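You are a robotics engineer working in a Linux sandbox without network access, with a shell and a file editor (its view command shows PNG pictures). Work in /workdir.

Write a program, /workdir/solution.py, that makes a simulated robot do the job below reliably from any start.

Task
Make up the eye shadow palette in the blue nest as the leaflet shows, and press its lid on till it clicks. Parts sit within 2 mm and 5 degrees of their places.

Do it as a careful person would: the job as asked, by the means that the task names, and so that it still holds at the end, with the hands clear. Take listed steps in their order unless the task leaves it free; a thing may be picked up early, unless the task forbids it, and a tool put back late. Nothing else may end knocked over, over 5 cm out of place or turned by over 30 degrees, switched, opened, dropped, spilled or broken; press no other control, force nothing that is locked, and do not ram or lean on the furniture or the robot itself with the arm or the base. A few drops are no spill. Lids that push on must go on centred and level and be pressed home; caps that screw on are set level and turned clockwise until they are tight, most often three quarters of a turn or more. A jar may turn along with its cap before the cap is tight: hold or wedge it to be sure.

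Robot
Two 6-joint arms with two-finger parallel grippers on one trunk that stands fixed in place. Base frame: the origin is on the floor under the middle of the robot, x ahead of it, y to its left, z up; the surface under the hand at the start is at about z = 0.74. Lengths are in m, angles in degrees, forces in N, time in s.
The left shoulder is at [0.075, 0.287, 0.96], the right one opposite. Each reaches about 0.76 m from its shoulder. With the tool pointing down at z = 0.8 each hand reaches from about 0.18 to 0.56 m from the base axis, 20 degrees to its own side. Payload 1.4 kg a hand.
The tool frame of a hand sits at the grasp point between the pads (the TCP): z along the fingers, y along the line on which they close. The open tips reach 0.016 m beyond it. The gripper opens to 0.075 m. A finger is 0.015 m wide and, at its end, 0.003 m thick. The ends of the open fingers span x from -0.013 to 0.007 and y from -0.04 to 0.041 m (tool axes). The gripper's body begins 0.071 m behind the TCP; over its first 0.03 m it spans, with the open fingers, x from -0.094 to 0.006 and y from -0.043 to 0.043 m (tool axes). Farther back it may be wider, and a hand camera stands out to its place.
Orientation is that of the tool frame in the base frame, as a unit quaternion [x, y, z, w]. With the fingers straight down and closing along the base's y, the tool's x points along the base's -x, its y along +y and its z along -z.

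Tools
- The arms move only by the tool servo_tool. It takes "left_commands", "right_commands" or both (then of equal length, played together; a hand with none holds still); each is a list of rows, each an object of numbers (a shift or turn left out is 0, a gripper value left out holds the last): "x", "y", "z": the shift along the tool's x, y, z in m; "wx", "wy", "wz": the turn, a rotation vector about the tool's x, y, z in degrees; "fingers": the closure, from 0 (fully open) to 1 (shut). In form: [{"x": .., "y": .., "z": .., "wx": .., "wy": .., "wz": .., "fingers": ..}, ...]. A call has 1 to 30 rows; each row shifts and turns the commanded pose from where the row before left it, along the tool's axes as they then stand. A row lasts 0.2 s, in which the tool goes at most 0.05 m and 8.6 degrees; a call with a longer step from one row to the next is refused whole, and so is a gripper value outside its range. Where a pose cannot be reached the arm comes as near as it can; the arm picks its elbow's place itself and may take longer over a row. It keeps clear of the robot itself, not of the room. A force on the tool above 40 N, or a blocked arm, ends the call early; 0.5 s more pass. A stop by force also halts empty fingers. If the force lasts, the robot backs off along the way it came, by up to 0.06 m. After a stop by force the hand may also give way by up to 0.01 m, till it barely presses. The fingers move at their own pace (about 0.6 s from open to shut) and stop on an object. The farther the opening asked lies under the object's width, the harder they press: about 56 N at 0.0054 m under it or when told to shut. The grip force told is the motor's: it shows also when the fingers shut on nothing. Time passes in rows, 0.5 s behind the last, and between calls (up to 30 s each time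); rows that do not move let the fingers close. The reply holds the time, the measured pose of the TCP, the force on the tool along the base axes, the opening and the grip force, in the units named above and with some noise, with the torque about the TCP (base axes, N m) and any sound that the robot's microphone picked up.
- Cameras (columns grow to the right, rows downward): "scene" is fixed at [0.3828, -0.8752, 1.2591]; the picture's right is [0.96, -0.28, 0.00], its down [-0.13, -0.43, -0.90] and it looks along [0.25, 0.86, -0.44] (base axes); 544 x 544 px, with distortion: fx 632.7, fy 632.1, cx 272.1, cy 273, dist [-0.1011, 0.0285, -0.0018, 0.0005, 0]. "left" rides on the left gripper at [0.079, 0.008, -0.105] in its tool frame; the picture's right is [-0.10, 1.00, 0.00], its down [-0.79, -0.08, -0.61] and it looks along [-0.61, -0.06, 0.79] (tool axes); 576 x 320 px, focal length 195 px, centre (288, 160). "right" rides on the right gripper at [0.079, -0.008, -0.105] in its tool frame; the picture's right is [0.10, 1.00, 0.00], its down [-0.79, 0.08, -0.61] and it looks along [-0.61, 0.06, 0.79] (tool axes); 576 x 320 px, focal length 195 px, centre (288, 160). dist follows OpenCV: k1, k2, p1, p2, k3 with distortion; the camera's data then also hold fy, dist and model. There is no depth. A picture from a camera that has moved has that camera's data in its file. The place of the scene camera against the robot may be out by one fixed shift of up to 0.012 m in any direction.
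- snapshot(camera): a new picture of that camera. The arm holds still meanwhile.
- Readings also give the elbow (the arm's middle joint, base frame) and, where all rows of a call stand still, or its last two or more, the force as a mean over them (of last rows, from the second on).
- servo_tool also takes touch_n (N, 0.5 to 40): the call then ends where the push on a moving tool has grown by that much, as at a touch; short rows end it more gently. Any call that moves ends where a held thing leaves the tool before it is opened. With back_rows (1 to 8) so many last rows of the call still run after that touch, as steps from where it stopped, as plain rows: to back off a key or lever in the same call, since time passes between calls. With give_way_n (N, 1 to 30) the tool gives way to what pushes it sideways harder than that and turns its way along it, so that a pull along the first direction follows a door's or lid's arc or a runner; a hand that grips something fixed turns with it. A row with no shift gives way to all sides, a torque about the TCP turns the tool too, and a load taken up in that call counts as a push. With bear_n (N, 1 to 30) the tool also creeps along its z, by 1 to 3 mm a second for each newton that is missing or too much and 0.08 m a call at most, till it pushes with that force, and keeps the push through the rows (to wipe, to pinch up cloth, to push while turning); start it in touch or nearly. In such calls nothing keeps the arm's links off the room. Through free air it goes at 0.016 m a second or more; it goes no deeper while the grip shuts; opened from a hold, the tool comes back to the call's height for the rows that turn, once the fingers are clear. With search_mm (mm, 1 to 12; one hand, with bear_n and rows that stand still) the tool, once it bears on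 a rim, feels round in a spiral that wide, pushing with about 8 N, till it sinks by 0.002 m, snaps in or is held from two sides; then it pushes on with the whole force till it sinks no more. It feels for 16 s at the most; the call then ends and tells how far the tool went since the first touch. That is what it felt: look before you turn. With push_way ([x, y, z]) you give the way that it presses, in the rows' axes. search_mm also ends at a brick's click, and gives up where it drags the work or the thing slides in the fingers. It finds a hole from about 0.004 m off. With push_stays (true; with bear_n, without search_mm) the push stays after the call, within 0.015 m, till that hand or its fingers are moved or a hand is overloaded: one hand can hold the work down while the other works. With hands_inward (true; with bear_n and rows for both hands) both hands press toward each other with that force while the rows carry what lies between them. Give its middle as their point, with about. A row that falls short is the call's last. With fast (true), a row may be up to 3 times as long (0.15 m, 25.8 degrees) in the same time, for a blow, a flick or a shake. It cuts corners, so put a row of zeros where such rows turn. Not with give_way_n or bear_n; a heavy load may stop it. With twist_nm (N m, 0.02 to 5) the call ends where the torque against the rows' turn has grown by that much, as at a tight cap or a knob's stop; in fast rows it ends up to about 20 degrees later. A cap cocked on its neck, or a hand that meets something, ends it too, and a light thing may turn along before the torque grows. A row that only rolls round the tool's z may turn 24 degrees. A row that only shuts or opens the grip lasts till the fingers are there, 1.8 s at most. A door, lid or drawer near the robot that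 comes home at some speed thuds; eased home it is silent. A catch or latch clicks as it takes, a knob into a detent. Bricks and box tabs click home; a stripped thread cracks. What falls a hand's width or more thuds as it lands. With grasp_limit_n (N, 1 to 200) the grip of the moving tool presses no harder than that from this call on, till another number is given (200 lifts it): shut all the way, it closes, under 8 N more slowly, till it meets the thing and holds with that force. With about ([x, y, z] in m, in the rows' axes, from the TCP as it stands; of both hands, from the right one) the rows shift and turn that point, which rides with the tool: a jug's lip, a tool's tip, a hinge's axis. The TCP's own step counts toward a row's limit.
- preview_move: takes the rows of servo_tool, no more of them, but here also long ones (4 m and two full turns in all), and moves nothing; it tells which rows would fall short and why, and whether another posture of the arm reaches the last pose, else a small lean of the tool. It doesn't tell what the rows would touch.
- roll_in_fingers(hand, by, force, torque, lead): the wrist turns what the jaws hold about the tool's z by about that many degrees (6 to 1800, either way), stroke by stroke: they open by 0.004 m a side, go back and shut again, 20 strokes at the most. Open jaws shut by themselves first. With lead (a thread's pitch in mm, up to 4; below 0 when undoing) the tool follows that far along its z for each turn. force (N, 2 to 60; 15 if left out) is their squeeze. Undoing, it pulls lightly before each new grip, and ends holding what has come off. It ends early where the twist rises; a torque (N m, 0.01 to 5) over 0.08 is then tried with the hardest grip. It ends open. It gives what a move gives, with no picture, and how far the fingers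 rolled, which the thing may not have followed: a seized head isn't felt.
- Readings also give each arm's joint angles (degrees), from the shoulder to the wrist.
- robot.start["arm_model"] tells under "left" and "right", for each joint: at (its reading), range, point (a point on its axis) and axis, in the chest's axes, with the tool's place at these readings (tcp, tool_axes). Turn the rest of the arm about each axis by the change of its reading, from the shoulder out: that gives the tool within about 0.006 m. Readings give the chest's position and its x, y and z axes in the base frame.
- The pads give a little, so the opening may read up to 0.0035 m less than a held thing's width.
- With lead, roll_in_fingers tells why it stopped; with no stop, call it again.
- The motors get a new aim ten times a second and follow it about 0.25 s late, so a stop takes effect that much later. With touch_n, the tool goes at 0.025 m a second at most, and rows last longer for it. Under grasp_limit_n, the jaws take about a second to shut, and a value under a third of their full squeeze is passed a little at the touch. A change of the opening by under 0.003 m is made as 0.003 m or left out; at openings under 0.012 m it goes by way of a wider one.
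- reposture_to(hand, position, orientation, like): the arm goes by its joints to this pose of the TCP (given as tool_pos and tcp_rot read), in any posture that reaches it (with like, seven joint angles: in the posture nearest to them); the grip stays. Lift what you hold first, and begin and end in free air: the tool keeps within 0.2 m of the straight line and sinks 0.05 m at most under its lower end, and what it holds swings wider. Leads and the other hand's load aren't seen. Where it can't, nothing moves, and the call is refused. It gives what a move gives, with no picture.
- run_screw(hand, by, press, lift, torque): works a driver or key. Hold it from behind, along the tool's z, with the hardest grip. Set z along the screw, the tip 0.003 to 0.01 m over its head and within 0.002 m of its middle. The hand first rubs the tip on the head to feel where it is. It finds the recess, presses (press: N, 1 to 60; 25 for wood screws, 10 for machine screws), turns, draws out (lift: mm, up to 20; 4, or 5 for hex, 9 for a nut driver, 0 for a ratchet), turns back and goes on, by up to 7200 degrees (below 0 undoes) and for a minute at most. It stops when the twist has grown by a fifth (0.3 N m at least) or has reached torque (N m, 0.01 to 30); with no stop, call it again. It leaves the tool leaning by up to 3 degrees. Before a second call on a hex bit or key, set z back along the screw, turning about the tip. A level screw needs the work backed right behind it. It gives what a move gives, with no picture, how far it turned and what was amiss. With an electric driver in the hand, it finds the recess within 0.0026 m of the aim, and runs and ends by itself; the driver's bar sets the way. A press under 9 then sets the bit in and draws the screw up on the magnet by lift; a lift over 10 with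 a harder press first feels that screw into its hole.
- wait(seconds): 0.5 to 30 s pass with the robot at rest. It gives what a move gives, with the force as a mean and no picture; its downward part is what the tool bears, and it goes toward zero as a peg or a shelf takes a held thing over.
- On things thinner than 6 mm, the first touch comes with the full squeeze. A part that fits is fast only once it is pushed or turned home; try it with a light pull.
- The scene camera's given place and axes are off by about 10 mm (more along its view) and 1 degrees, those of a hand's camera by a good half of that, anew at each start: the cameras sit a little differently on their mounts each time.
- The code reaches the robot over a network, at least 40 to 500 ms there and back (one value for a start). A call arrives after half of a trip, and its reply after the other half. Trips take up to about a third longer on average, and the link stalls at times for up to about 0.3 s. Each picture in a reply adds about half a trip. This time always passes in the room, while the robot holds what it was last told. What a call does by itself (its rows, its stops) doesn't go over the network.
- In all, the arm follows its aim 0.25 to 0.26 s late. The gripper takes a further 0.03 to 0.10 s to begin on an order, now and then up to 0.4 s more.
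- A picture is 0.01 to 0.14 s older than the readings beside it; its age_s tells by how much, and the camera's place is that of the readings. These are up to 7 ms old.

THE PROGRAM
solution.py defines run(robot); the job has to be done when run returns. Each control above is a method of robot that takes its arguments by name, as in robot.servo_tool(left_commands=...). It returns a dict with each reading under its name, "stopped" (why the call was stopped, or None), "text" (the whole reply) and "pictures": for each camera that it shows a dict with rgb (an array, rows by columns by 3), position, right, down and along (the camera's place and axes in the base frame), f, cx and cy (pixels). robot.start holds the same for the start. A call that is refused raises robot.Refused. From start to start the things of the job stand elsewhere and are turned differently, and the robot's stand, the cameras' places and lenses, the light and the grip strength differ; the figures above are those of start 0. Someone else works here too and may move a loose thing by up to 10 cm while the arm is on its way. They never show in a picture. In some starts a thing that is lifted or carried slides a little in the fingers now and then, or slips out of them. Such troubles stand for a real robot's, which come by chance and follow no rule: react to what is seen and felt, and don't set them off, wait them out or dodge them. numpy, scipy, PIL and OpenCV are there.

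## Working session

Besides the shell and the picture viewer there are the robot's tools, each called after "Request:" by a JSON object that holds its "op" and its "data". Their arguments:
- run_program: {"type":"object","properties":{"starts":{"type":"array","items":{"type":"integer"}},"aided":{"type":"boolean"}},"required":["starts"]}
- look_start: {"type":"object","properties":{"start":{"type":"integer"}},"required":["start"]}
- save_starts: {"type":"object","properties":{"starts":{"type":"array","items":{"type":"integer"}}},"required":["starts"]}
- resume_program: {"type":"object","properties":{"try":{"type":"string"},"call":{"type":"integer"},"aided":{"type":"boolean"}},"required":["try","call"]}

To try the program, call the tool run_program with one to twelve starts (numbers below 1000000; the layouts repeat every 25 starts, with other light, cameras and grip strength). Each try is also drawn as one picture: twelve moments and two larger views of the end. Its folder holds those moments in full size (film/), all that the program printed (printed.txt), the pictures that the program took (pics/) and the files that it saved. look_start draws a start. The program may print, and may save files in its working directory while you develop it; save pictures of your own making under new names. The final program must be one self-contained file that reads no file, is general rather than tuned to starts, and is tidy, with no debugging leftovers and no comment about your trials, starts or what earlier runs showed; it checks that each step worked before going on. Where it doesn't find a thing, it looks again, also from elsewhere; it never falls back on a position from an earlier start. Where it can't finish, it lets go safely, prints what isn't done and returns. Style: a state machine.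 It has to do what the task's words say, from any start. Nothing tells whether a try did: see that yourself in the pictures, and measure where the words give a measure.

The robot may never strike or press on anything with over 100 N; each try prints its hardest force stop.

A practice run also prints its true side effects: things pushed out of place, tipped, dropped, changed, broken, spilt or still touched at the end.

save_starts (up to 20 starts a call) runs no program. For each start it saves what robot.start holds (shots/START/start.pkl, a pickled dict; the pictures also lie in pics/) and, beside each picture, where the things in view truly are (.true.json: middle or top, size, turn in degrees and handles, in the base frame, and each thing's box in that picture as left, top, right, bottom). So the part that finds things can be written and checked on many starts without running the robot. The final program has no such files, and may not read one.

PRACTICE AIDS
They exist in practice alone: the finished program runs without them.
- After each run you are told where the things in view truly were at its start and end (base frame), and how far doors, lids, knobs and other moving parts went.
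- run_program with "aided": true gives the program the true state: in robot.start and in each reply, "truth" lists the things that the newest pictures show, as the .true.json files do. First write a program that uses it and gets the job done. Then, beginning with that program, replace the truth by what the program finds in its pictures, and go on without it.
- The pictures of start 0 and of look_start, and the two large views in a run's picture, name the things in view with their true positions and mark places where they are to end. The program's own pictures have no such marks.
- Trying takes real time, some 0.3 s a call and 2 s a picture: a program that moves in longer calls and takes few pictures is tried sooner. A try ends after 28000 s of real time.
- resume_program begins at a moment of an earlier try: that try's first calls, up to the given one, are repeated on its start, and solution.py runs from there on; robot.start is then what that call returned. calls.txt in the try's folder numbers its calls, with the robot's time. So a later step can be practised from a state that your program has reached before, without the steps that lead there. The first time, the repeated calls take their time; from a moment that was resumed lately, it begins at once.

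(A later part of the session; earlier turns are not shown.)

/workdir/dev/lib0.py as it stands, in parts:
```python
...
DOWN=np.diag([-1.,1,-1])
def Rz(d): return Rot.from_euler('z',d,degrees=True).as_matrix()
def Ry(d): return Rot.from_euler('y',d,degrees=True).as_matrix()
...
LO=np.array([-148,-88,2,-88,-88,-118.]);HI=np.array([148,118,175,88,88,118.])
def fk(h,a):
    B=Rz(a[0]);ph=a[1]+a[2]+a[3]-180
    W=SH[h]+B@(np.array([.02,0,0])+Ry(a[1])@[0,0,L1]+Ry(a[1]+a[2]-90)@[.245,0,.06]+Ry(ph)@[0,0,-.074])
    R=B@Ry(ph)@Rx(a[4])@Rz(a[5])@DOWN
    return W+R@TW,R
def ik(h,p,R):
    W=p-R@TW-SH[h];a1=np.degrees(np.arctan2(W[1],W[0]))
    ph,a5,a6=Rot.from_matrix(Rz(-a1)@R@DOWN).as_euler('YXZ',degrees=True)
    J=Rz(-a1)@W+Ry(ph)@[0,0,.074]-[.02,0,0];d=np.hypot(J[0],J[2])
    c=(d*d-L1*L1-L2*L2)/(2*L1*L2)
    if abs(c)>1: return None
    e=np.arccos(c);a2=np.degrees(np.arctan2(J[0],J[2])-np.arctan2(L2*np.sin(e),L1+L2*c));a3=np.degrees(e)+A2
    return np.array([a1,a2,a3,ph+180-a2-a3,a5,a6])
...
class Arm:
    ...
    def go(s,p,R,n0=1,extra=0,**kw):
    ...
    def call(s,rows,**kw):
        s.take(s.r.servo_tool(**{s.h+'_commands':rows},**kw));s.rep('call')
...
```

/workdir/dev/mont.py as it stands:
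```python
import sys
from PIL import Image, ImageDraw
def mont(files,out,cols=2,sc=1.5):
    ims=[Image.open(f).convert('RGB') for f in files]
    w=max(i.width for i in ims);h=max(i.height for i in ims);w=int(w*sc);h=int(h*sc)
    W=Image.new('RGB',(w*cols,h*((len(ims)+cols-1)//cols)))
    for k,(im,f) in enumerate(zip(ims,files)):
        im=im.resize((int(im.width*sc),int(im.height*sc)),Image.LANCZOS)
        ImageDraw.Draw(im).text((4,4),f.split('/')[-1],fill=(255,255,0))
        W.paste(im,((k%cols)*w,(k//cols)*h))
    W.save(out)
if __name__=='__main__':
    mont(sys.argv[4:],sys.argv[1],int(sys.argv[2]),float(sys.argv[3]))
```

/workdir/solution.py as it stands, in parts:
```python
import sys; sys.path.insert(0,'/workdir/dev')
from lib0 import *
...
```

```bash
cd /workdir; D=$(ls -d runs/*/ | tail -1); echo $D; cut -c1-170 $D/printed.txt | tr -s ' '; ls $D/pics/*.png | xargs -n1 basename | tr '\n' ' '
```

```text
runs/005_start0/
[-41.3158 12.1889 81.6225 85.8339 0.4643 41.3143] [-41.3 12.1 81.7 85.7 0.5 41.3] [-34.0716 4.8103 104.3228 71.1797 -0.7648 34.0695] [-34. 4.8 104.4 
go l 3.2 [0.4421 0.3781 0.7874] e [2.1 2.1 2.4] dq [-0.16 -0.11 -0.45 0.17 0.98 0.1 ] F [-0.1, -0.4, 0.5] w 0.075 
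go l 4.4 [0.4799 0.3809 0.7851] e [-0.1 4.9 0.1] dq [ 0.24 -0.24 0.39 -0.54 0.98 -0.29] F [-0.7, -0.4, 0.5] w 0.075 
go l 5.8 [0.53 0.3812 0.7866] e [0. 2.2 1.6] dq [ 0.11 -0.79 1.11 -0.89 0.4 -0.07] F [-1.3, -0.1, 0.3] w 0.075 
go l 7.2 [0.5583 0.3802 0.7769] e [-11.7 1.2 -8.1] dq [ 0.21 0.74 0.12 1.99 0.33 -0.24] F [-2.1, -0.9, 0.0] w 0.075 
go l 8.6 [0.6005 0.3833 0.778 ] e [-19.5 0.3 -7. ] dq [ 0.15 -0.21 0.73 3.9 0.57 -0.31] F [-2.7, -0.2, 0.5] w 0.075 
go l 10.2 [0.5381 0.3777 0.7963] e [-1.9 -1.3 -3.7] dq [ 0. 0.31 0.28 -0.06 -0.33 0.09] F [0.6, 0.0, -0.9] w 0.075 
go l 13.6 [0.4087 0.4187 0.7867] e [-1.3 -1.3 -3.3] dq [-0.02 0.58 -0.02 -0.02 -0.2 -0.28] F [2.1, 0.9, 0.2] w 0.075 
go l 15.2 [0.4992 0.4188 0.7902] e [ 1.2 -1.2 0.2] dq [-0.1 -0.31 0.56 -0.76 -0.27 -0.11] F [-2.2, 0.0, -0.2] w 0.075 
go l 20.8 [0.4955 0.3504 0.7872] e [-2.5 0.4 -2.8] dq [ 0.09 0. 0.69 -0.45 -0.08 0.1 ] F [0.3, 0.8, -0.7] w 0.075 
go l 22.4 [0.5318 0.3591 0.7912] e [ 1.8 -0.9 1.2] dq [-0.19 -0.07 -0.13 -0.12 0.18 -0.23] F [0.2, 0.1, 0.3] w 0.075 
go l 24.0 [0.4513 0.2986 0.8579] e [ 1.3 -1.4 -2.1] dq [-0.04 0.07 0.29 -0.74 -0.35 0.05] F [3.2, -1.2, -0.2] w 0.075 
go l 26.4 [0.4495 0.0184 0.8305] e [-0.5 -1.6 0.5] dq [-0.31 -0.07 0.02 -0.11 0.36 0.05] F [-2.1, 1.8, -0.1] w 0.075 
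go l 27.8 [0.461 0.0002 0.7862] e [1. 0.2 1.2] dq [ 0. 0.07 -0.42 0.32 0.19 -0.26] F [-1.6, 0.9, -0.6] w 0.075 
go l 31.2 [0.4525 0.0142 0.7863] e [-0.5 -2.8 1.3] dq [-0.2 -0.38 0.44 -0.55 -0.33 -0.09] F [0.4, -0.1, 0.7] w 0.075 
go l 36.8 [0.4518 0.0188 0.7799] e [-1.2 1.8 -5.1] dq [ 0.12 0.73 -0.23 0.2 -0.18 0.28] F [1.5, -0.7, -0.2] w 0.075 
go l 40.0 [0.4392 0.0506 0.8277] e [-0.8 0.6 -2.3] dq [-0.1 0.24 0.13 -0.04 0.27 -0.07] F [1.5, -0.5, 0.3] w 0.075 
go l 40.8 [0.4397 0.0502 0.8281] e [-1.3 0.2 -1.9] dq [-0.19 -0.12 0.69 -0.47 0.28 -0.14] F [-0.4, -0.8, -0.7] w 0.075 
go l 41.6 [0.4406 0.0507 0.8282] e [-1.4 0.7 -1.8] dq [-0.13 -0.22 0.84 -0.52 0.28 -0.03] F [-0.6, 0.7, 0.0] w 0.075 
go l 42.5 [0.442 0.0497 0.83 ] e [-1. -0.3 0. ] dq [-0.21 -0.35 0.65 -0.43 0.3 0.05] F [-0.7, 0.2, -0.1] w 0.075 
go l 43.3 [0.4431 0.0488 0.8306] e [-0.9 -1.2 0.6] dq [-0.29 -0.35 0.51 -0.41 0.31 0.13] F [-0.3, 0.8, -0.6] w 0.075 
go l 44.1 [0.4448 0.0493 0.8314] e [-0.2 -0.7 1.4] dq [-0.19 -0.45 0.5 -0.41 0.31 0.13] F [-1.9, 1.3, 0.9] w 0.075 
go l 44.9 [0.446 0.0486 0.8323] e [ 0. -1.4 2.3] dq [-0.24 -0.48 0.34 -0.34 0.32 0.18] F [-0.6, 1.2, 0.2] w 0.075 
go l 45.7 [0.4457 0.0484 0.8323] e [ 0.7 -1.6 2.3] dq [-0.21 -0.28 -0.03 -0.17 0.31 0.16] F [0.1, -0.3, 0.1] w 0.075 
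go l 46.5 [0.4439 0.0495 0.83 ] e [-0.1 -0.5 0. ] dq [-0.16 0.04 -0.06 -0. 0.29 0.09] F [0.6, -0.3, 0.4] w 0.075 
go l 47.4 [0.4429 0.0501 0.8287] e [-0.1 0.1 -1.3] dq [-0.1 0.43 -0.45 0.35 0.27 -0.07] F [0.5, -0.9, -0.3] w 0.075 
go l 48.2 [0.4408 0.049 0.8279] e [-1.2 -1. -2.1] dq [-0.32 0.54 -0.46 0.36 0.39 0.14] F [2.5, -1.8, 0.3] w 0.075 
go l 49.0 [0.4404 0.0508 0.8265] e [-0.6 0.8 -3.5] dq [-0.1 0.61 -0.25 0.2 0.37 -0.07] F [0.5, -0.4, -0.1] w 0.075 
go l 49.8 [0.4388 0.0502 0.8268] e [-1.2 0.2 -3.2] dq [-0.16 0.54 -0.2 0.21 0.26 -0.01] F [0.7, -0.3, 0.6] w 0.075 
go l 50.6 [0.4383 0.0507 0.8272] e [-0.7 0.7 -2.8] dq [-0.08 0.55 -0.31 0.32 0.25 -0.09] F [1.1, -0.7, 0.2] w 0.075 
go l 51.4 [0.4377 0.0512 0.827 ] e [-0.3 1.2 -3. ] dq [-0. 0.58 -0.3 0.29 0.25 -0.17] F [1.4, 0.8, -0.2] w 0.075 
go l 52.3 [0.437 0.0521 0.8266] e [-1. 1.1 -3.4] dq [-0.06 0.46 0.01 0.09 0.25 -0.11] F [-1.7, 0.8, -0.5] w 0.075 
go l 53.1 [0.4376 0.0534 0.8267] e [-0.4 1.4 -3.3] dq [ 0.03 0.7 -0.44 0.42 0.25 0.05] F [-0.9, 1.3, 0.2] w 0.075 
go l 53.9 [0.4359 0.0524 0.827 ] e [-2.1 -0.6 -3. ] dq [-0.3 0.45 -0.07 0.17 0.27 0.13] F [3.2, -1.4, -0.1] w 0.075 
go l 54.7 [0.4361 0.0542 0.8263] e [-1.9 0.2 -3.7] dq [-0.2 0.44 0.13 -0.01 0.27 0.28] F [-0.4, -0.3, -0.5] w 0.075 
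go l 55.5 [0.4359 0.0555 0.8262] e [-2.1 0.5 -3.8] dq [-0.19 0.35 0.31 -0.11 0.27 0.17] F [0.6, -0.3, 0.5] w 0.075 
go l 56.4 [0.4364 0.056 0.8262] e [-1.6 -0. -3.8] dq [-0.2 0.53 -0.02 0.05 0.27 0.19] F [0.9, 0.2, -0.4] w 0.075 
go l 57.2 [0.4361 0.0556 0.8262] e [-1.9 0.6 -3.8] dq [-0.2 0.38 0.26 -0.08 0.38 0.18] F [-0.7, 0.3, 1.0] w 0.075 
go l 58.0 [0.4359 0.0544 0.8269] e [-2.1 0.4 -3.1] dq [-0.21 0.17 0.46 -0.19 0.27 0.04] F [2.9, -1.7, -0.6] w 0.075 
go l 58.8 [0.4366 0.0544 0.8269] e [-1.4 1.4 -3.1] dq [-0.1 0.05 0.69 -0.4 0.38 -0.07] F [-0.9, 0.5, -0.2] w 0.075 
go l 59.6 [0.4378 0.0533 0.8282] e [-0.2 1.3 -1.8] dq [ 0.01 -0.02 0.48 -0.36 0.27 -0.08] F [-0.7, 0.5, -0.4] w 0.075 
go l 60.5 [0.4385 0.0514 0.829 ] e [ 0.5 0.4 -1. ] dq [-0.03 -0.04 0.32 -0.4 0.28 -0.03] F [-2.6, 1.2, -0.2] w 0.075 
go l 61.3 [0.4387 0.0515 0.8293] e [ 0.7 1.5 -0.7] dq [ 0.09 -0.46 0.99 -0.88 0.29 -0.15] F [-0.2, 1.5, 0.2] w 0.075 
go l 62.1 [0.4388 0.0506 0.8298] e [ 0.8 1.6 -0.2] dq [ 0.11 -0.47 0.9 -0.78 0.29 -0.11] F [-2.9, 2.9, -0.6] w 0.075 
go l 62.9 [0.4393 0.0491 0.8304] e [1.3 1.1 0.4] dq [ 0.09 -0.33 0.5 -0.52 0.29 -0.15] F [-0.4, 2.0, 0.0] w 0.075 
go l 63.7 [0.4393 0.0485 0.831 ] e [1.3 0.5 0. ] dq [ 0.07 -0.35 0.62 -0.74 0.18 -0.12] F [0.1, 0.4, 0.0] w 0.075 
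go l 64.6 [0.4384 0.0496 0.8313] e [ 0.4 1.6 -0.7] dq [ 0.08 -0.27 0.66 -0.51 0.28 -0.09] F [-1.1, 1.0, 0.5] w 0.075 
go l 65.4 [0.438 0.0494 0.8317] e [ 0. 1.4 -1.3] dq [ 0.03 -0.17 0.63 -0.47 0.27 -0.19] F [-0.6, -0.1, -0.4] w 0.075 
go l 66.2 [0.4388 0.0487 0.8332] e [ 0.8 0.7 -0.8] dq [ 0.05 -0.19 0.52 -0.57 0.17 -0.21] F [0.1, -0.5, 0.2] w 0.075 
go l 67.0 [0.4385 0.0488 0.8335] e [ 0.5 0.8 -1.5] dq [ 0. -0.09 0.52 -0.55 0.28 -0.16] F [0.0, 0.8, 0.2] w 0.075 
go l 67.8 [0.4385 0.0487 0.8355] e [ 0.5 0.7 -0.5] dq [-0.01 -0.13 0.36 -0.35 0.28 -0.15] F [0.1, -0.7, -1.1] w 0.075 
go l 68.7 [0.4386 0.0486 0.8351] e [0.6 0.6 0.1] dq [-0.01 -0.12 0.21 -0.21 0.28 -0.15] F [0.3, 0.4, 0.2] w 0.075 
go l 69.5 [0.4388 0.0487 0.8351] e [0.8 0.7 1.1] dq [ 0.01 -0.15 0.02 0.01 0.28 -0.17] F [0.0, -0.1, -0.4] w 0.075 
go l 70.3 [0.4389 0.0486 0.8349] e [0.9 0.6 1.9] dq [ 0.06 -0.28 0.07 -0.03 0.17 -0.06] F [0.1, -0.1, 0.2] w 0.075 
go l 71.1 [0.4388 0.0485 0.8348] e [0.8 0.5 2.8] dq [ 0. -0.19 -0.29 0.36 0.29 -0.01] F [-0.4, -0.1, 0.6] w 0.075 
go l 72.0 [0.439 0.0485 0.8339] e [1. 0.5 2.9] dq [ 0.06 -0.3 -0.13 0.19 0.17 -0.05] F [0.3, 0.4, 0.2] w 0.075 
go l 72.8 [0.4386 0.0484 0.8327] e [0.6 0.4 2.7] dq [ 0.02 -0.37 0.04 0.09 0.18 -0.02] F [0.0, -0.1, 0.4] w 0.075 
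go l 73.7 [0.4387 0.0483 0.8322] e [0.7 0.3 3.2] dq [-0.03 -0.48 0.14 -0.01 0.3 0.03] F [-0.2, -0.4, 0.3] w 0.075 
go l 74.5 [0.4388 0.0483 0.8324] e [0.8 0.3 4.4] dq [-0.02 -0.54 -0.04 0.22 0.3 -0.04] F [1.4, 0.0, 1.0] w 0.075 
go l 75.9 [0.3796 0.0779 0.8787] e [-0.4 -2.1 -1.3] dq [-0.22 0.34 -0.17 -0.08 -0.22 -0.25] F [1.7, -1.0, 0.5] w 0.075 
go r 79.3 [ 0.428 -0.0607 0.8606] e [ 8. -10.7 0.6] dq [-1.38 -0.15 -0.01 -0.09 -1.03 -0.38] F [2.1, -3.9, -0.4] w 0.0748 
go r 81.5 [ 0.4605 -0.0191 0.8602] e [0.5 0.9 0.2] dq [ 0.18 -0.4 0.62 -0.95 -0.37 -0.68] F [-3.0, -0.4, -0.4] w 0.075 
000_left.png 000_right.png 000_scene.png 002_left.png 004_left.png 007_left.png 009_left.png 011_left.png 013_left.png 016_left.png 018_left.png 021_left.png 023_left.png 027_left.png 029_left.png 031_left.png 034_left.png 087_right.png 088_left.png 090_right.png 091_left.png 
```

```bash
cd /workdir; P=runs/005_start0/pics; python3 dev/mont.py /tmp/a.png 2 1.6 $P/004_left.png $P/007_left.png $P/009_left.png $P/018_left.png $P/027_left.png $P/029_left.png;  python3 dev/mont.py /tmp/b.png 2 1.6 $P/087_right.png $P/088_left.png $P/090_right.png $P/091_left.png
```

```text
(no output)
```

View /tmp/a.png

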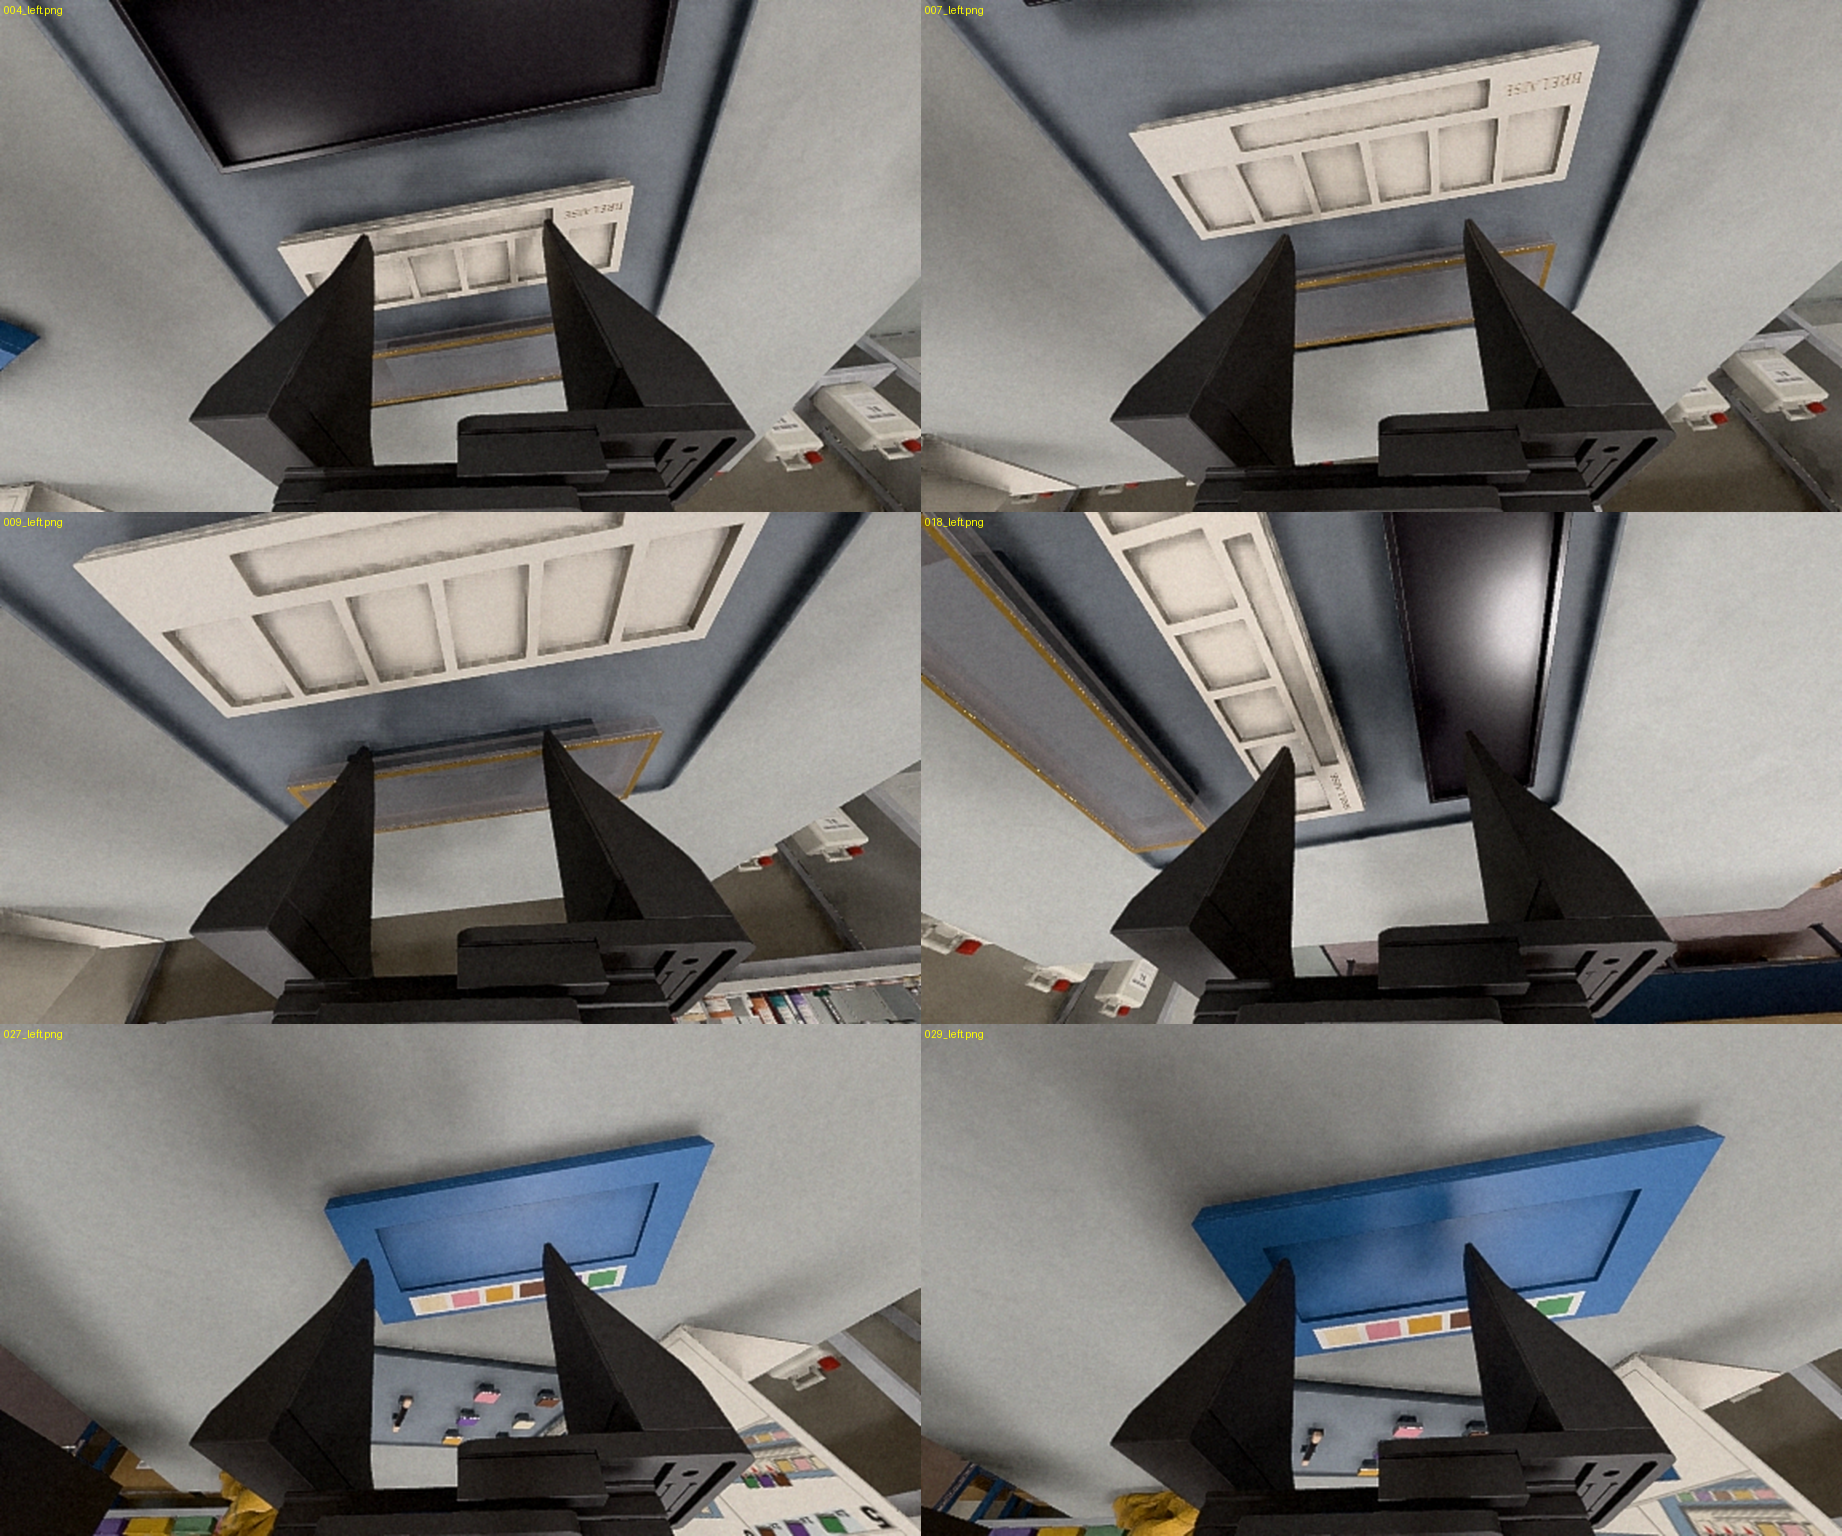

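View /tmp/b.png

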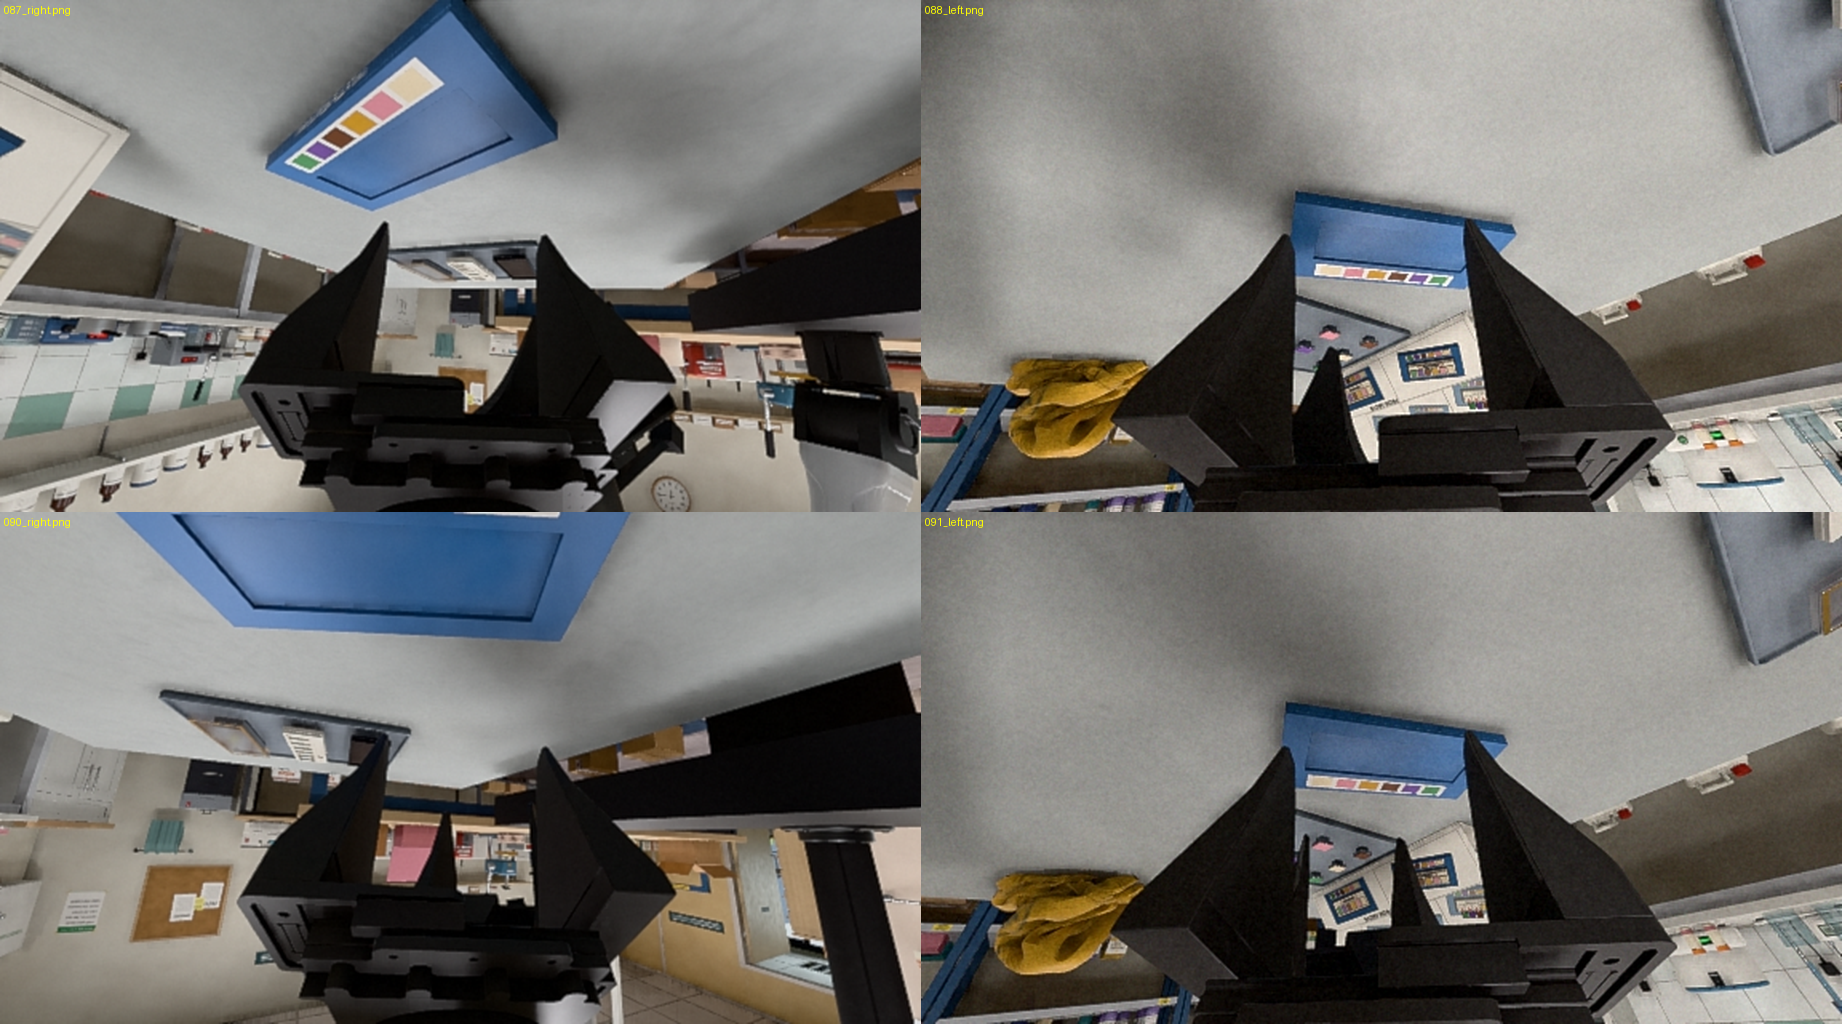

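```bash
cd /workdir; cat > dev/crop.py <<'E'
import sys,numpy as np
from PIL import Image, ImageDraw
# crop.py out scale cols file:x0,y0,w,h[:gamma] ...
out,sc,cols=sys.argv[1],int(sys.argv[2]),int(sys.argv[3]);ims=[]
for a in sys.argv[4:]:
    f,b,*g=a.split(':');x,y,w,h=map(int,b.split(','))
    im=Image.open(f).convert('RGB').crop((x,y,x+w,y+h))
    if g: im=Image.fromarray((255*(np.array(im)/255)**float(g[0])).astype('uint8'))
    im=im.resize((w*sc,h*sc),Image.BICUBIC);d=ImageDraw.Draw(im)
    for u in range((x//10+1)*10,x+w,10): d.line([((u-x+.5)*sc,0),((u-x+.5)*sc,5)],fill=(255,255,0)); (u%20==0) and d.text(((u-x)*sc,6),str(u),fill=(255,0,0))
    for v in range((y//10+1)*10,y+h,10): d.line([(0,(v-y+.5)*sc),(5,(v-y+.5)*sc)],fill=(255,255,0)); (v%20==0) and d.text((6,(v-y)*sc),str(v),fill=(255,0,0))
    ims.append(im)
w=max(i.width for i in ims);h=max(i.height for i in ims)
W=Image.new('RGB',(w*cols,h*((len(ims)+cols-1)//cols)))
for k,im in enumerate(ims): W.paste(im,((k%cols)*w,(k//cols)*h))
W.save(out)
E
P=runs/005_start0/pics; python3 dev/crop.py /tmp/a.png 5 2 $P/007_left.png:290,10,150,100 $P/009_left.png:300,100,150,100 $P/004_left.png:300,0,150,100:0.6 runs/004_start0/pics/028_right.png:180,80,150,100:0.7 runs/004_start0/pics/028_right.png:230,0,150,100:0.7 $P/002_left.png:300,30,150,100:0.6
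```

```text
(no output)
```

View /tmp/a.png

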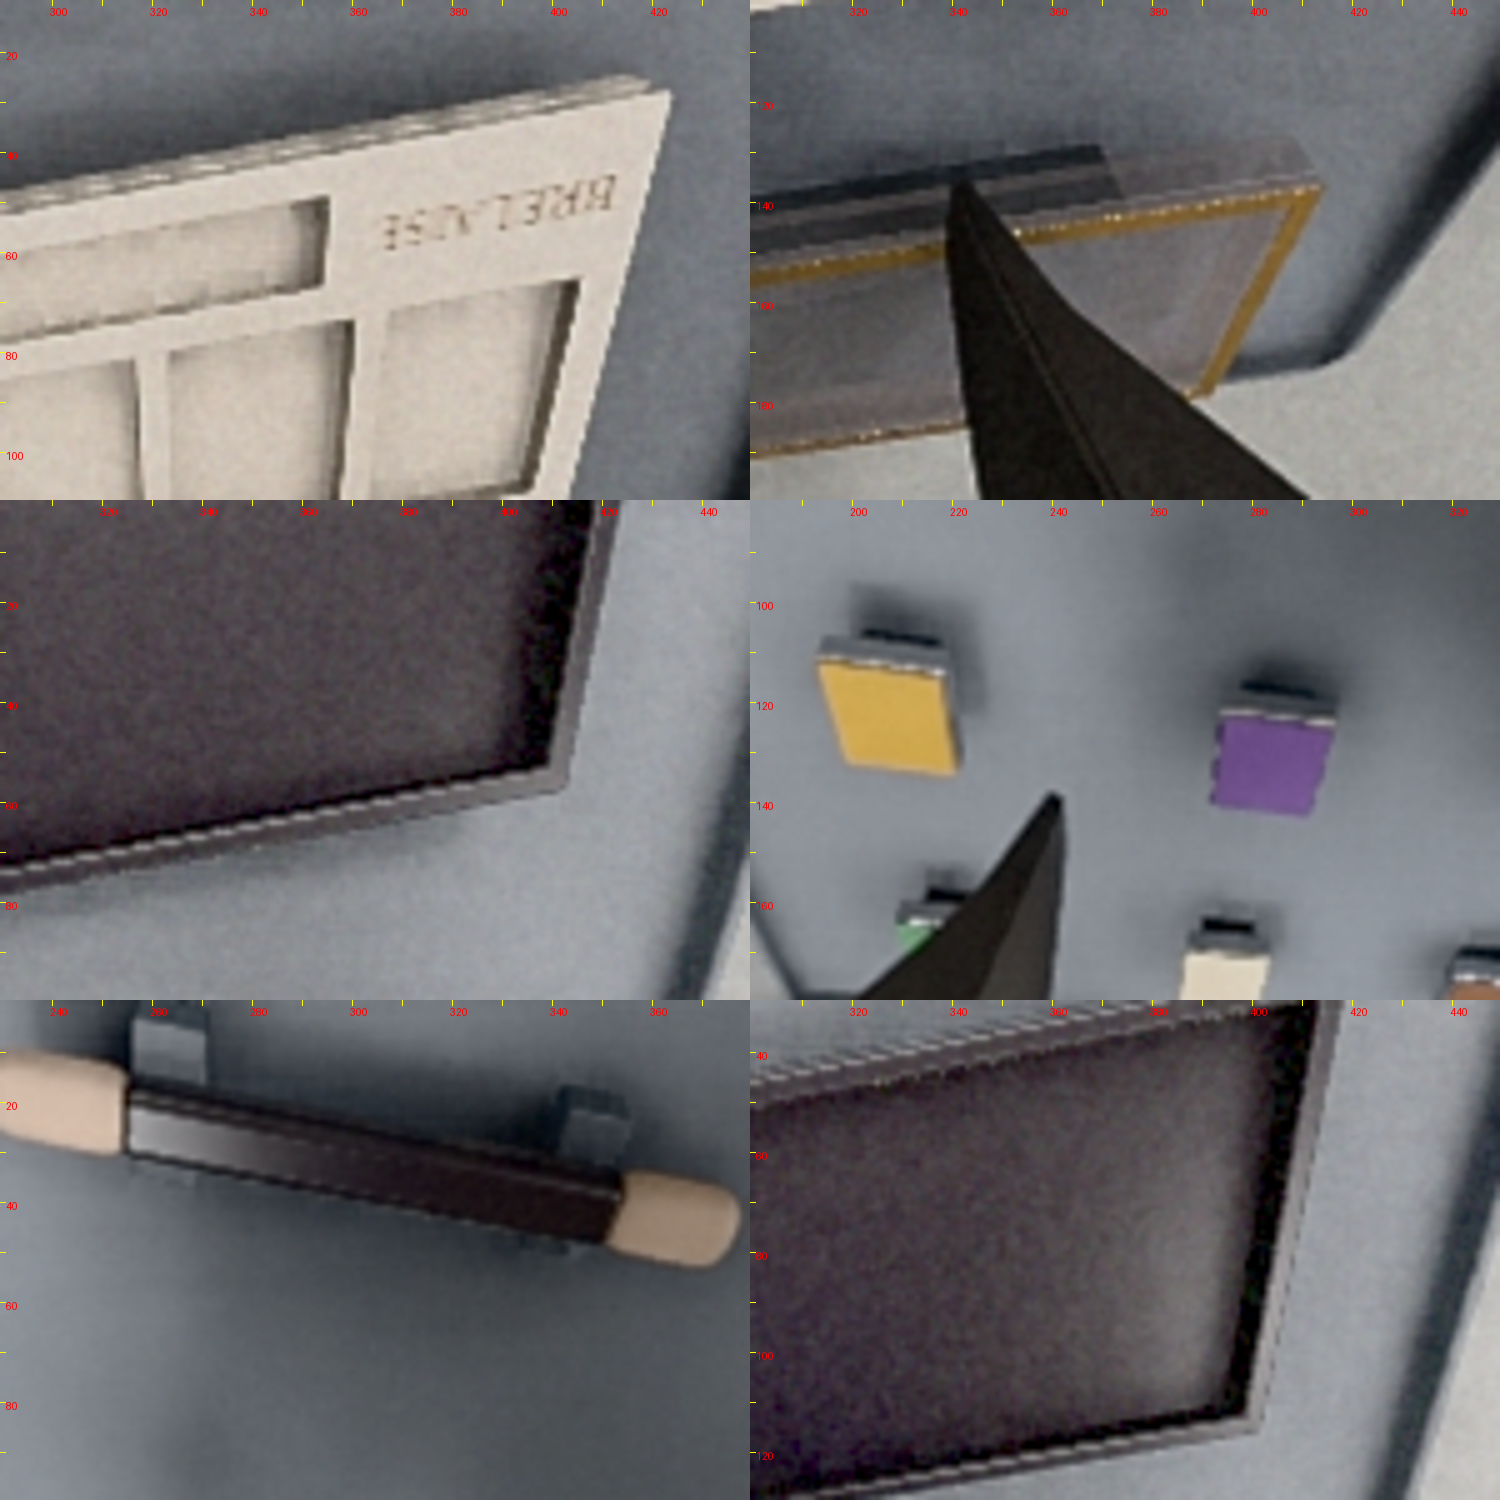

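```bash
cd /workdir; cat > dev/vis0.py <<'E'
import numpy as np, cv2, pickle, json
from scipy.spatial.transform import Rotation as Rot
from scipy.optimize import least_squares
from PIL import Image
np.set_printoptions(precision=4,suppress=True,linewidth=170)
F=194.7
def load(path):
    d=json.load(open(path[:-4]+'.json'));d['rgb']=np.array(Image.open(path).convert('RGB'));return d
def cam(d):
    R=np.array([d['right'],d['down'],d['along']]).T;u,_,v=np.linalg.svd(R);return u@v,np.array(d['position'])
def proj(X,f=F,c=(288-.5,160-.5)): return X[...,:2]/X[...,2:]*f+c
def pnp(P,uv):
    K=np.array([[F,0,287.5],[0,F,159.5],[0,0,1]])
    ok,r,t=cv2.solvePnP(np.array(P,float),np.array(uv,float),K,None,flags=cv2.SOLVEPNP_IPPE)
    r,t=cv2.solvePnPRefineLM(np.array(P,float),np.array(uv,float),K,None,r,t)
    return Rot.from_rotvec(r.ravel()).as_matrix(),t.ravel()
def rectify(rgb,R,t,w,h,z=0,s=7):
    x,y=np.meshgrid((np.arange(int(w*s))+.5)/s-w/2,h/2-(np.arange(int(h*s))+.5)/s)
    uv=proj(np.stack([x,y,np.full_like(x,z)],-1)@R.T+t).astype('f4')
    im=cv2.remap(rgb,uv[...,0],uv[...,1],cv2.INTER_CUBIC)
    for u in range(-int(w/20)*10,int(w/2)+1,10):
        X=int((u+w/2)*s);cv2.line(im,(X,0),(X,8),(255,0,0));cv2.putText(im,str(u),(X-8,20),0,.35,(255,0,0))
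    for v in range(-int(h/20)*10,int(h/2)+1,10):
        Y=int((h/2-v)*s);cv2.line(im,(0,Y),(8,Y),(255,0,0));cv2.putText(im,str(v),(10,Y+4),0,.35,(255,0,0))
    return im
def rect(w,h,x=0,y=0,z=0): return np.array([[x-w/2,y-h/2,z],[x+w/2,y-h/2,z],[x+w/2,y+h/2,z],[x-w/2,y+h/2,z]])
def edge_points(img,a,b,reach,sign=0,step=3,trim=3):
    L=np.linalg.norm(b-a);d=(b-a)/L;n=np.array([-d[1],d[0]])
    if L<2*trim+1: return np.zeros((0,2)),np.zeros(0)
    c=a+np.linspace(trim,L-trim,max(2,int(L/step)))[:,None]*d
    s=np.arange(-reach-1,reach+1.01,.25);tt=np.arange(-1.5,1.6,1)
    G=(c[:,None,None]+s[None,:,None,None]*n+tt[None,None,:,None]*d).astype('f4')
    V=cv2.remap(img,G[...,0].reshape(len(c),-1),G[...,1].reshape(len(c),-1),cv2.INTER_CUBIC).reshape(len(c),len(s),len(tt)).mean(2)
    g=V[:,6:]-V[:,:-6];s=s[3:-3];g=np.abs(g) if sign==0 else g*sign
    k=np.clip(g.argmax(1),1,len(s)-2);i=np.arange(len(c));A,B,C=g[i,k-1],g[i,k],g[i,k+1]
    o=s[k]+.25*np.clip(.5*(A-C)/np.minimum(A-2*B+C,-1e-6),-1,1)
    P=c+o[:,None]*n;ok=(P[:,0]>3)&(P[:,0]<572)&(P[:,1]>3)&(P[:,1]<316)&(B>=A)&(B>=C)
    return P[ok],B[ok]
E
cat > /tmp/g.py <<'E'
import sys; sys.path.insert(0,'/workdir/dev')
from vis0 import *
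P='/workdir/runs/005_start0/pics/'
def refine(img,R,t,Q,sign):
    for reach in (4,2,1.5):
        uv=proj(Q@R.T+t);E=[edge_points(img,uv[i],uv[(i+1)%4],reach,sign[i])[0] for i in range(4)]
        def res(x):
            uv=proj(Q@(Rot.from_rotvec(x[:3]).as_matrix()@R).T+t+x[3:]);o=[]
            for i in range(4):
                d=uv[(i+1)%4]-uv[i];d/=np.linalg.norm(d);o.append((E[i]-uv[i])@[-d[1],d[0]])
            return np.concatenate(o)
        r=least_squares(res,np.zeros(6),loss='cauchy',f_scale=.3);R=Rot.from_rotvec(r.x[:3]).as_matrix()@R;t=t+r.x[3:]
    print('rms',np.median(np.abs(r.fun)));return R,t
d=load(P+'007_left.png');Q=rect(163,49)
R,t=pnp(Q,[(423,28),(130,83),(175,150),(403,111)])
g=d['rgb'].astype('f4').mean(2);R,t=refine(g,R,t,Q,[0]*4)
Rc,pc=cam(d);print('insert',pc*1e3+Rc@t,Rot.from_matrix(Rc@R).as_euler('xyz',degrees=True))
a=rectify(d['rgb'],R,t,230,70)
d=load(P+'027_left.png');Q=rect(220,110)
R,t=pnp(Q,[(239,187),(410,163),(446,74),(203,115)])
x=d['rgb'].astype('f4');g=(x[...,2]-x[...,0]);R,t=refine(g,R,t,Q,[0]*4)
Rc,pc=cam(d);print('nest',pc*1e3+Rc@t,Rot.from_matrix(Rc@R).as_euler('xyz',degrees=True))
b=rectify(d['rgb'],R,t,230,120)
Image.fromarray(np.vstack([a,b])).save('/tmp/a.png')
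E
python3 /tmp/g.py
```

```text
rms 0.06722418202761188
insert [496.626  376.9172 768.7257] [  1.0615  -2.7801 -84.6856]
rms 0.16707424687494965
nest [503.2686 -14.8634 764.4067] [-3.3346  3.0492 27.3766]
```

View /tmp/a.png

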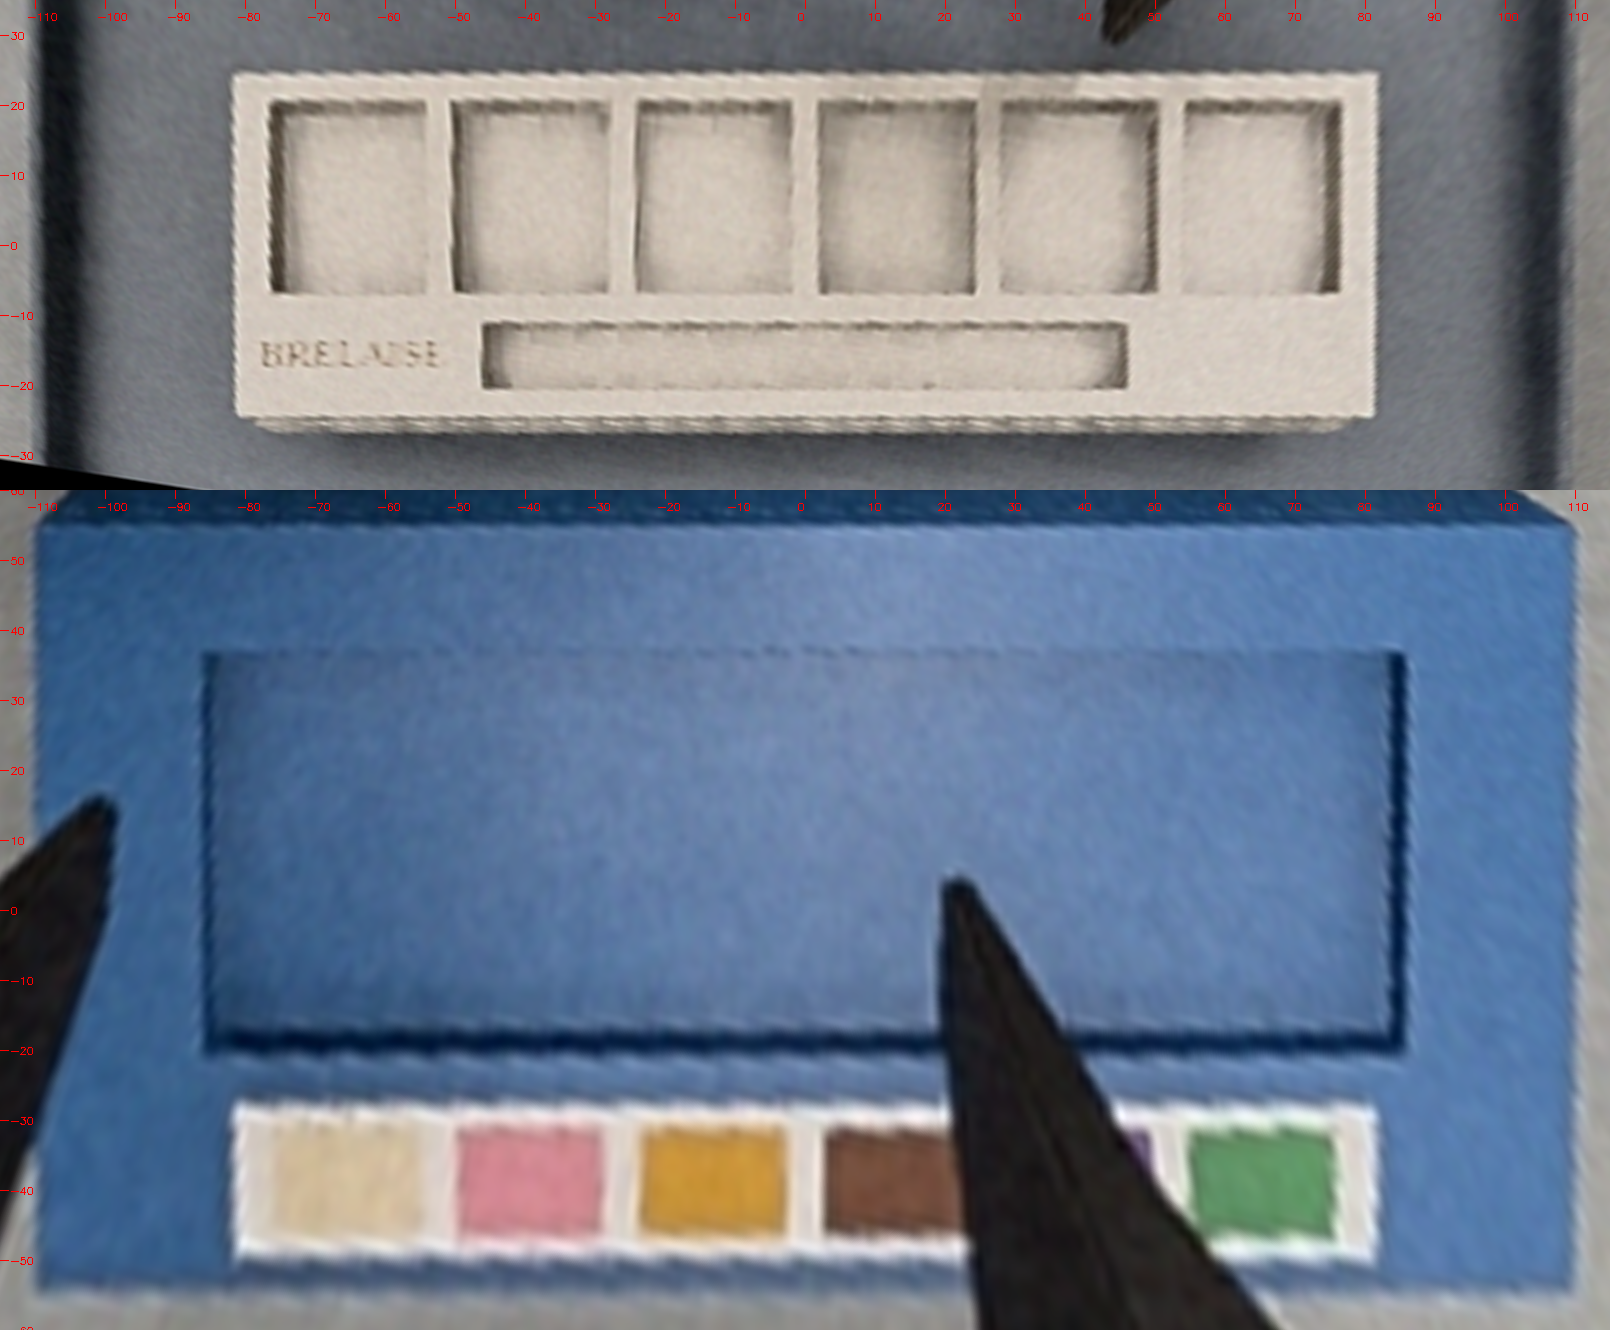

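```bash
cd /workdir
cat > solution.py <<'E'
import sys; sys.path.insert(0,'/workdir/dev')
from lib0 import *
def run(robot):
    A={h:Arm(robot,h) for h in('left','right')}
    log=[];rng=np.random.default_rng(1)
    def snap(a,tag):
        o=robot.snapshot(camera=a.h);log.append((tag,a.h,a.cp.copy(),a.cR.copy(),o));return o
    def face(y,lean=0): return Rz(y)@DOWN@Ry(-lean)
    def nest(o):
        for t in o.get('truth',[]):
            if t['name']=='palette nest': return np.array(t['centre'])
    c=nest(robot.start)
    for h,s in(('left',1),('right',-1)):
        a=A[h];a.quiet=True
        a.go([.25,s*.3,.80+.03],face(-s*90,-25),extra=1)
        for f in (0,.25,.5,.72,.9,1):
            a.call([{'fingers':f},{},{}]);snap(a,'finger')
        a.call([{'fingers':0}])
        a.go([.3,s*.3,.88],face(0))
    for h,s in(('left',1),('right',-1)):
        a=A[h];n=0
        d=np.degrees(np.arctan2(c[1]-s*.3,c[0]-.06))
        a.go([.35,s*.15,.88],face(d))
        while n<12:
            yaw=d+rng.uniform(-110,110);lean=rng.uniform(-10,25);R=face(yaw,lean)
            p=c+Rz(yaw)@[rng.uniform(.02,.06),rng.uniform(-.03,.03),0];p[2]=rng.uniform(.805,.85)
            q=ik(h,p,R)
            if q is None or (q<LO+3).any() or (q>HI-3).any() or q[2]<30: continue
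            a.go(p,R,extra=1);o=snap(a,'nest');n+=1
            if nest(o) is not None: c=nest(o)
        if h=='right':
            R=face(d,10);p=c+Rz(d)@[.03,0,0];p[2]=.81;a.go(p,R,extra=1);q=ik(h,p,R);snap(a,'step-1')
            for j in range(6):
                for k in [1]*5+[-1]*8+[1]*3:
                    q[j]+=k*[.12,.2,.3,.3,.3,.3][j];a.go(*fk(h,q))
                    if robot.start['left_tool_pos'][0]<.265 and j in(0,3,4,5): snap(a,'step%d'%j)
                    else: log.append(('step%d'%j,a.h,a.cp.copy(),a.cR.copy(),a.o))
        a.go([.35,s*.15,.88],face(d));a.go([.3,s*.3,.9],face(0))
    pickle.dump(log,open('log.pkl','wb'))
E
```

```text
(no output)
```

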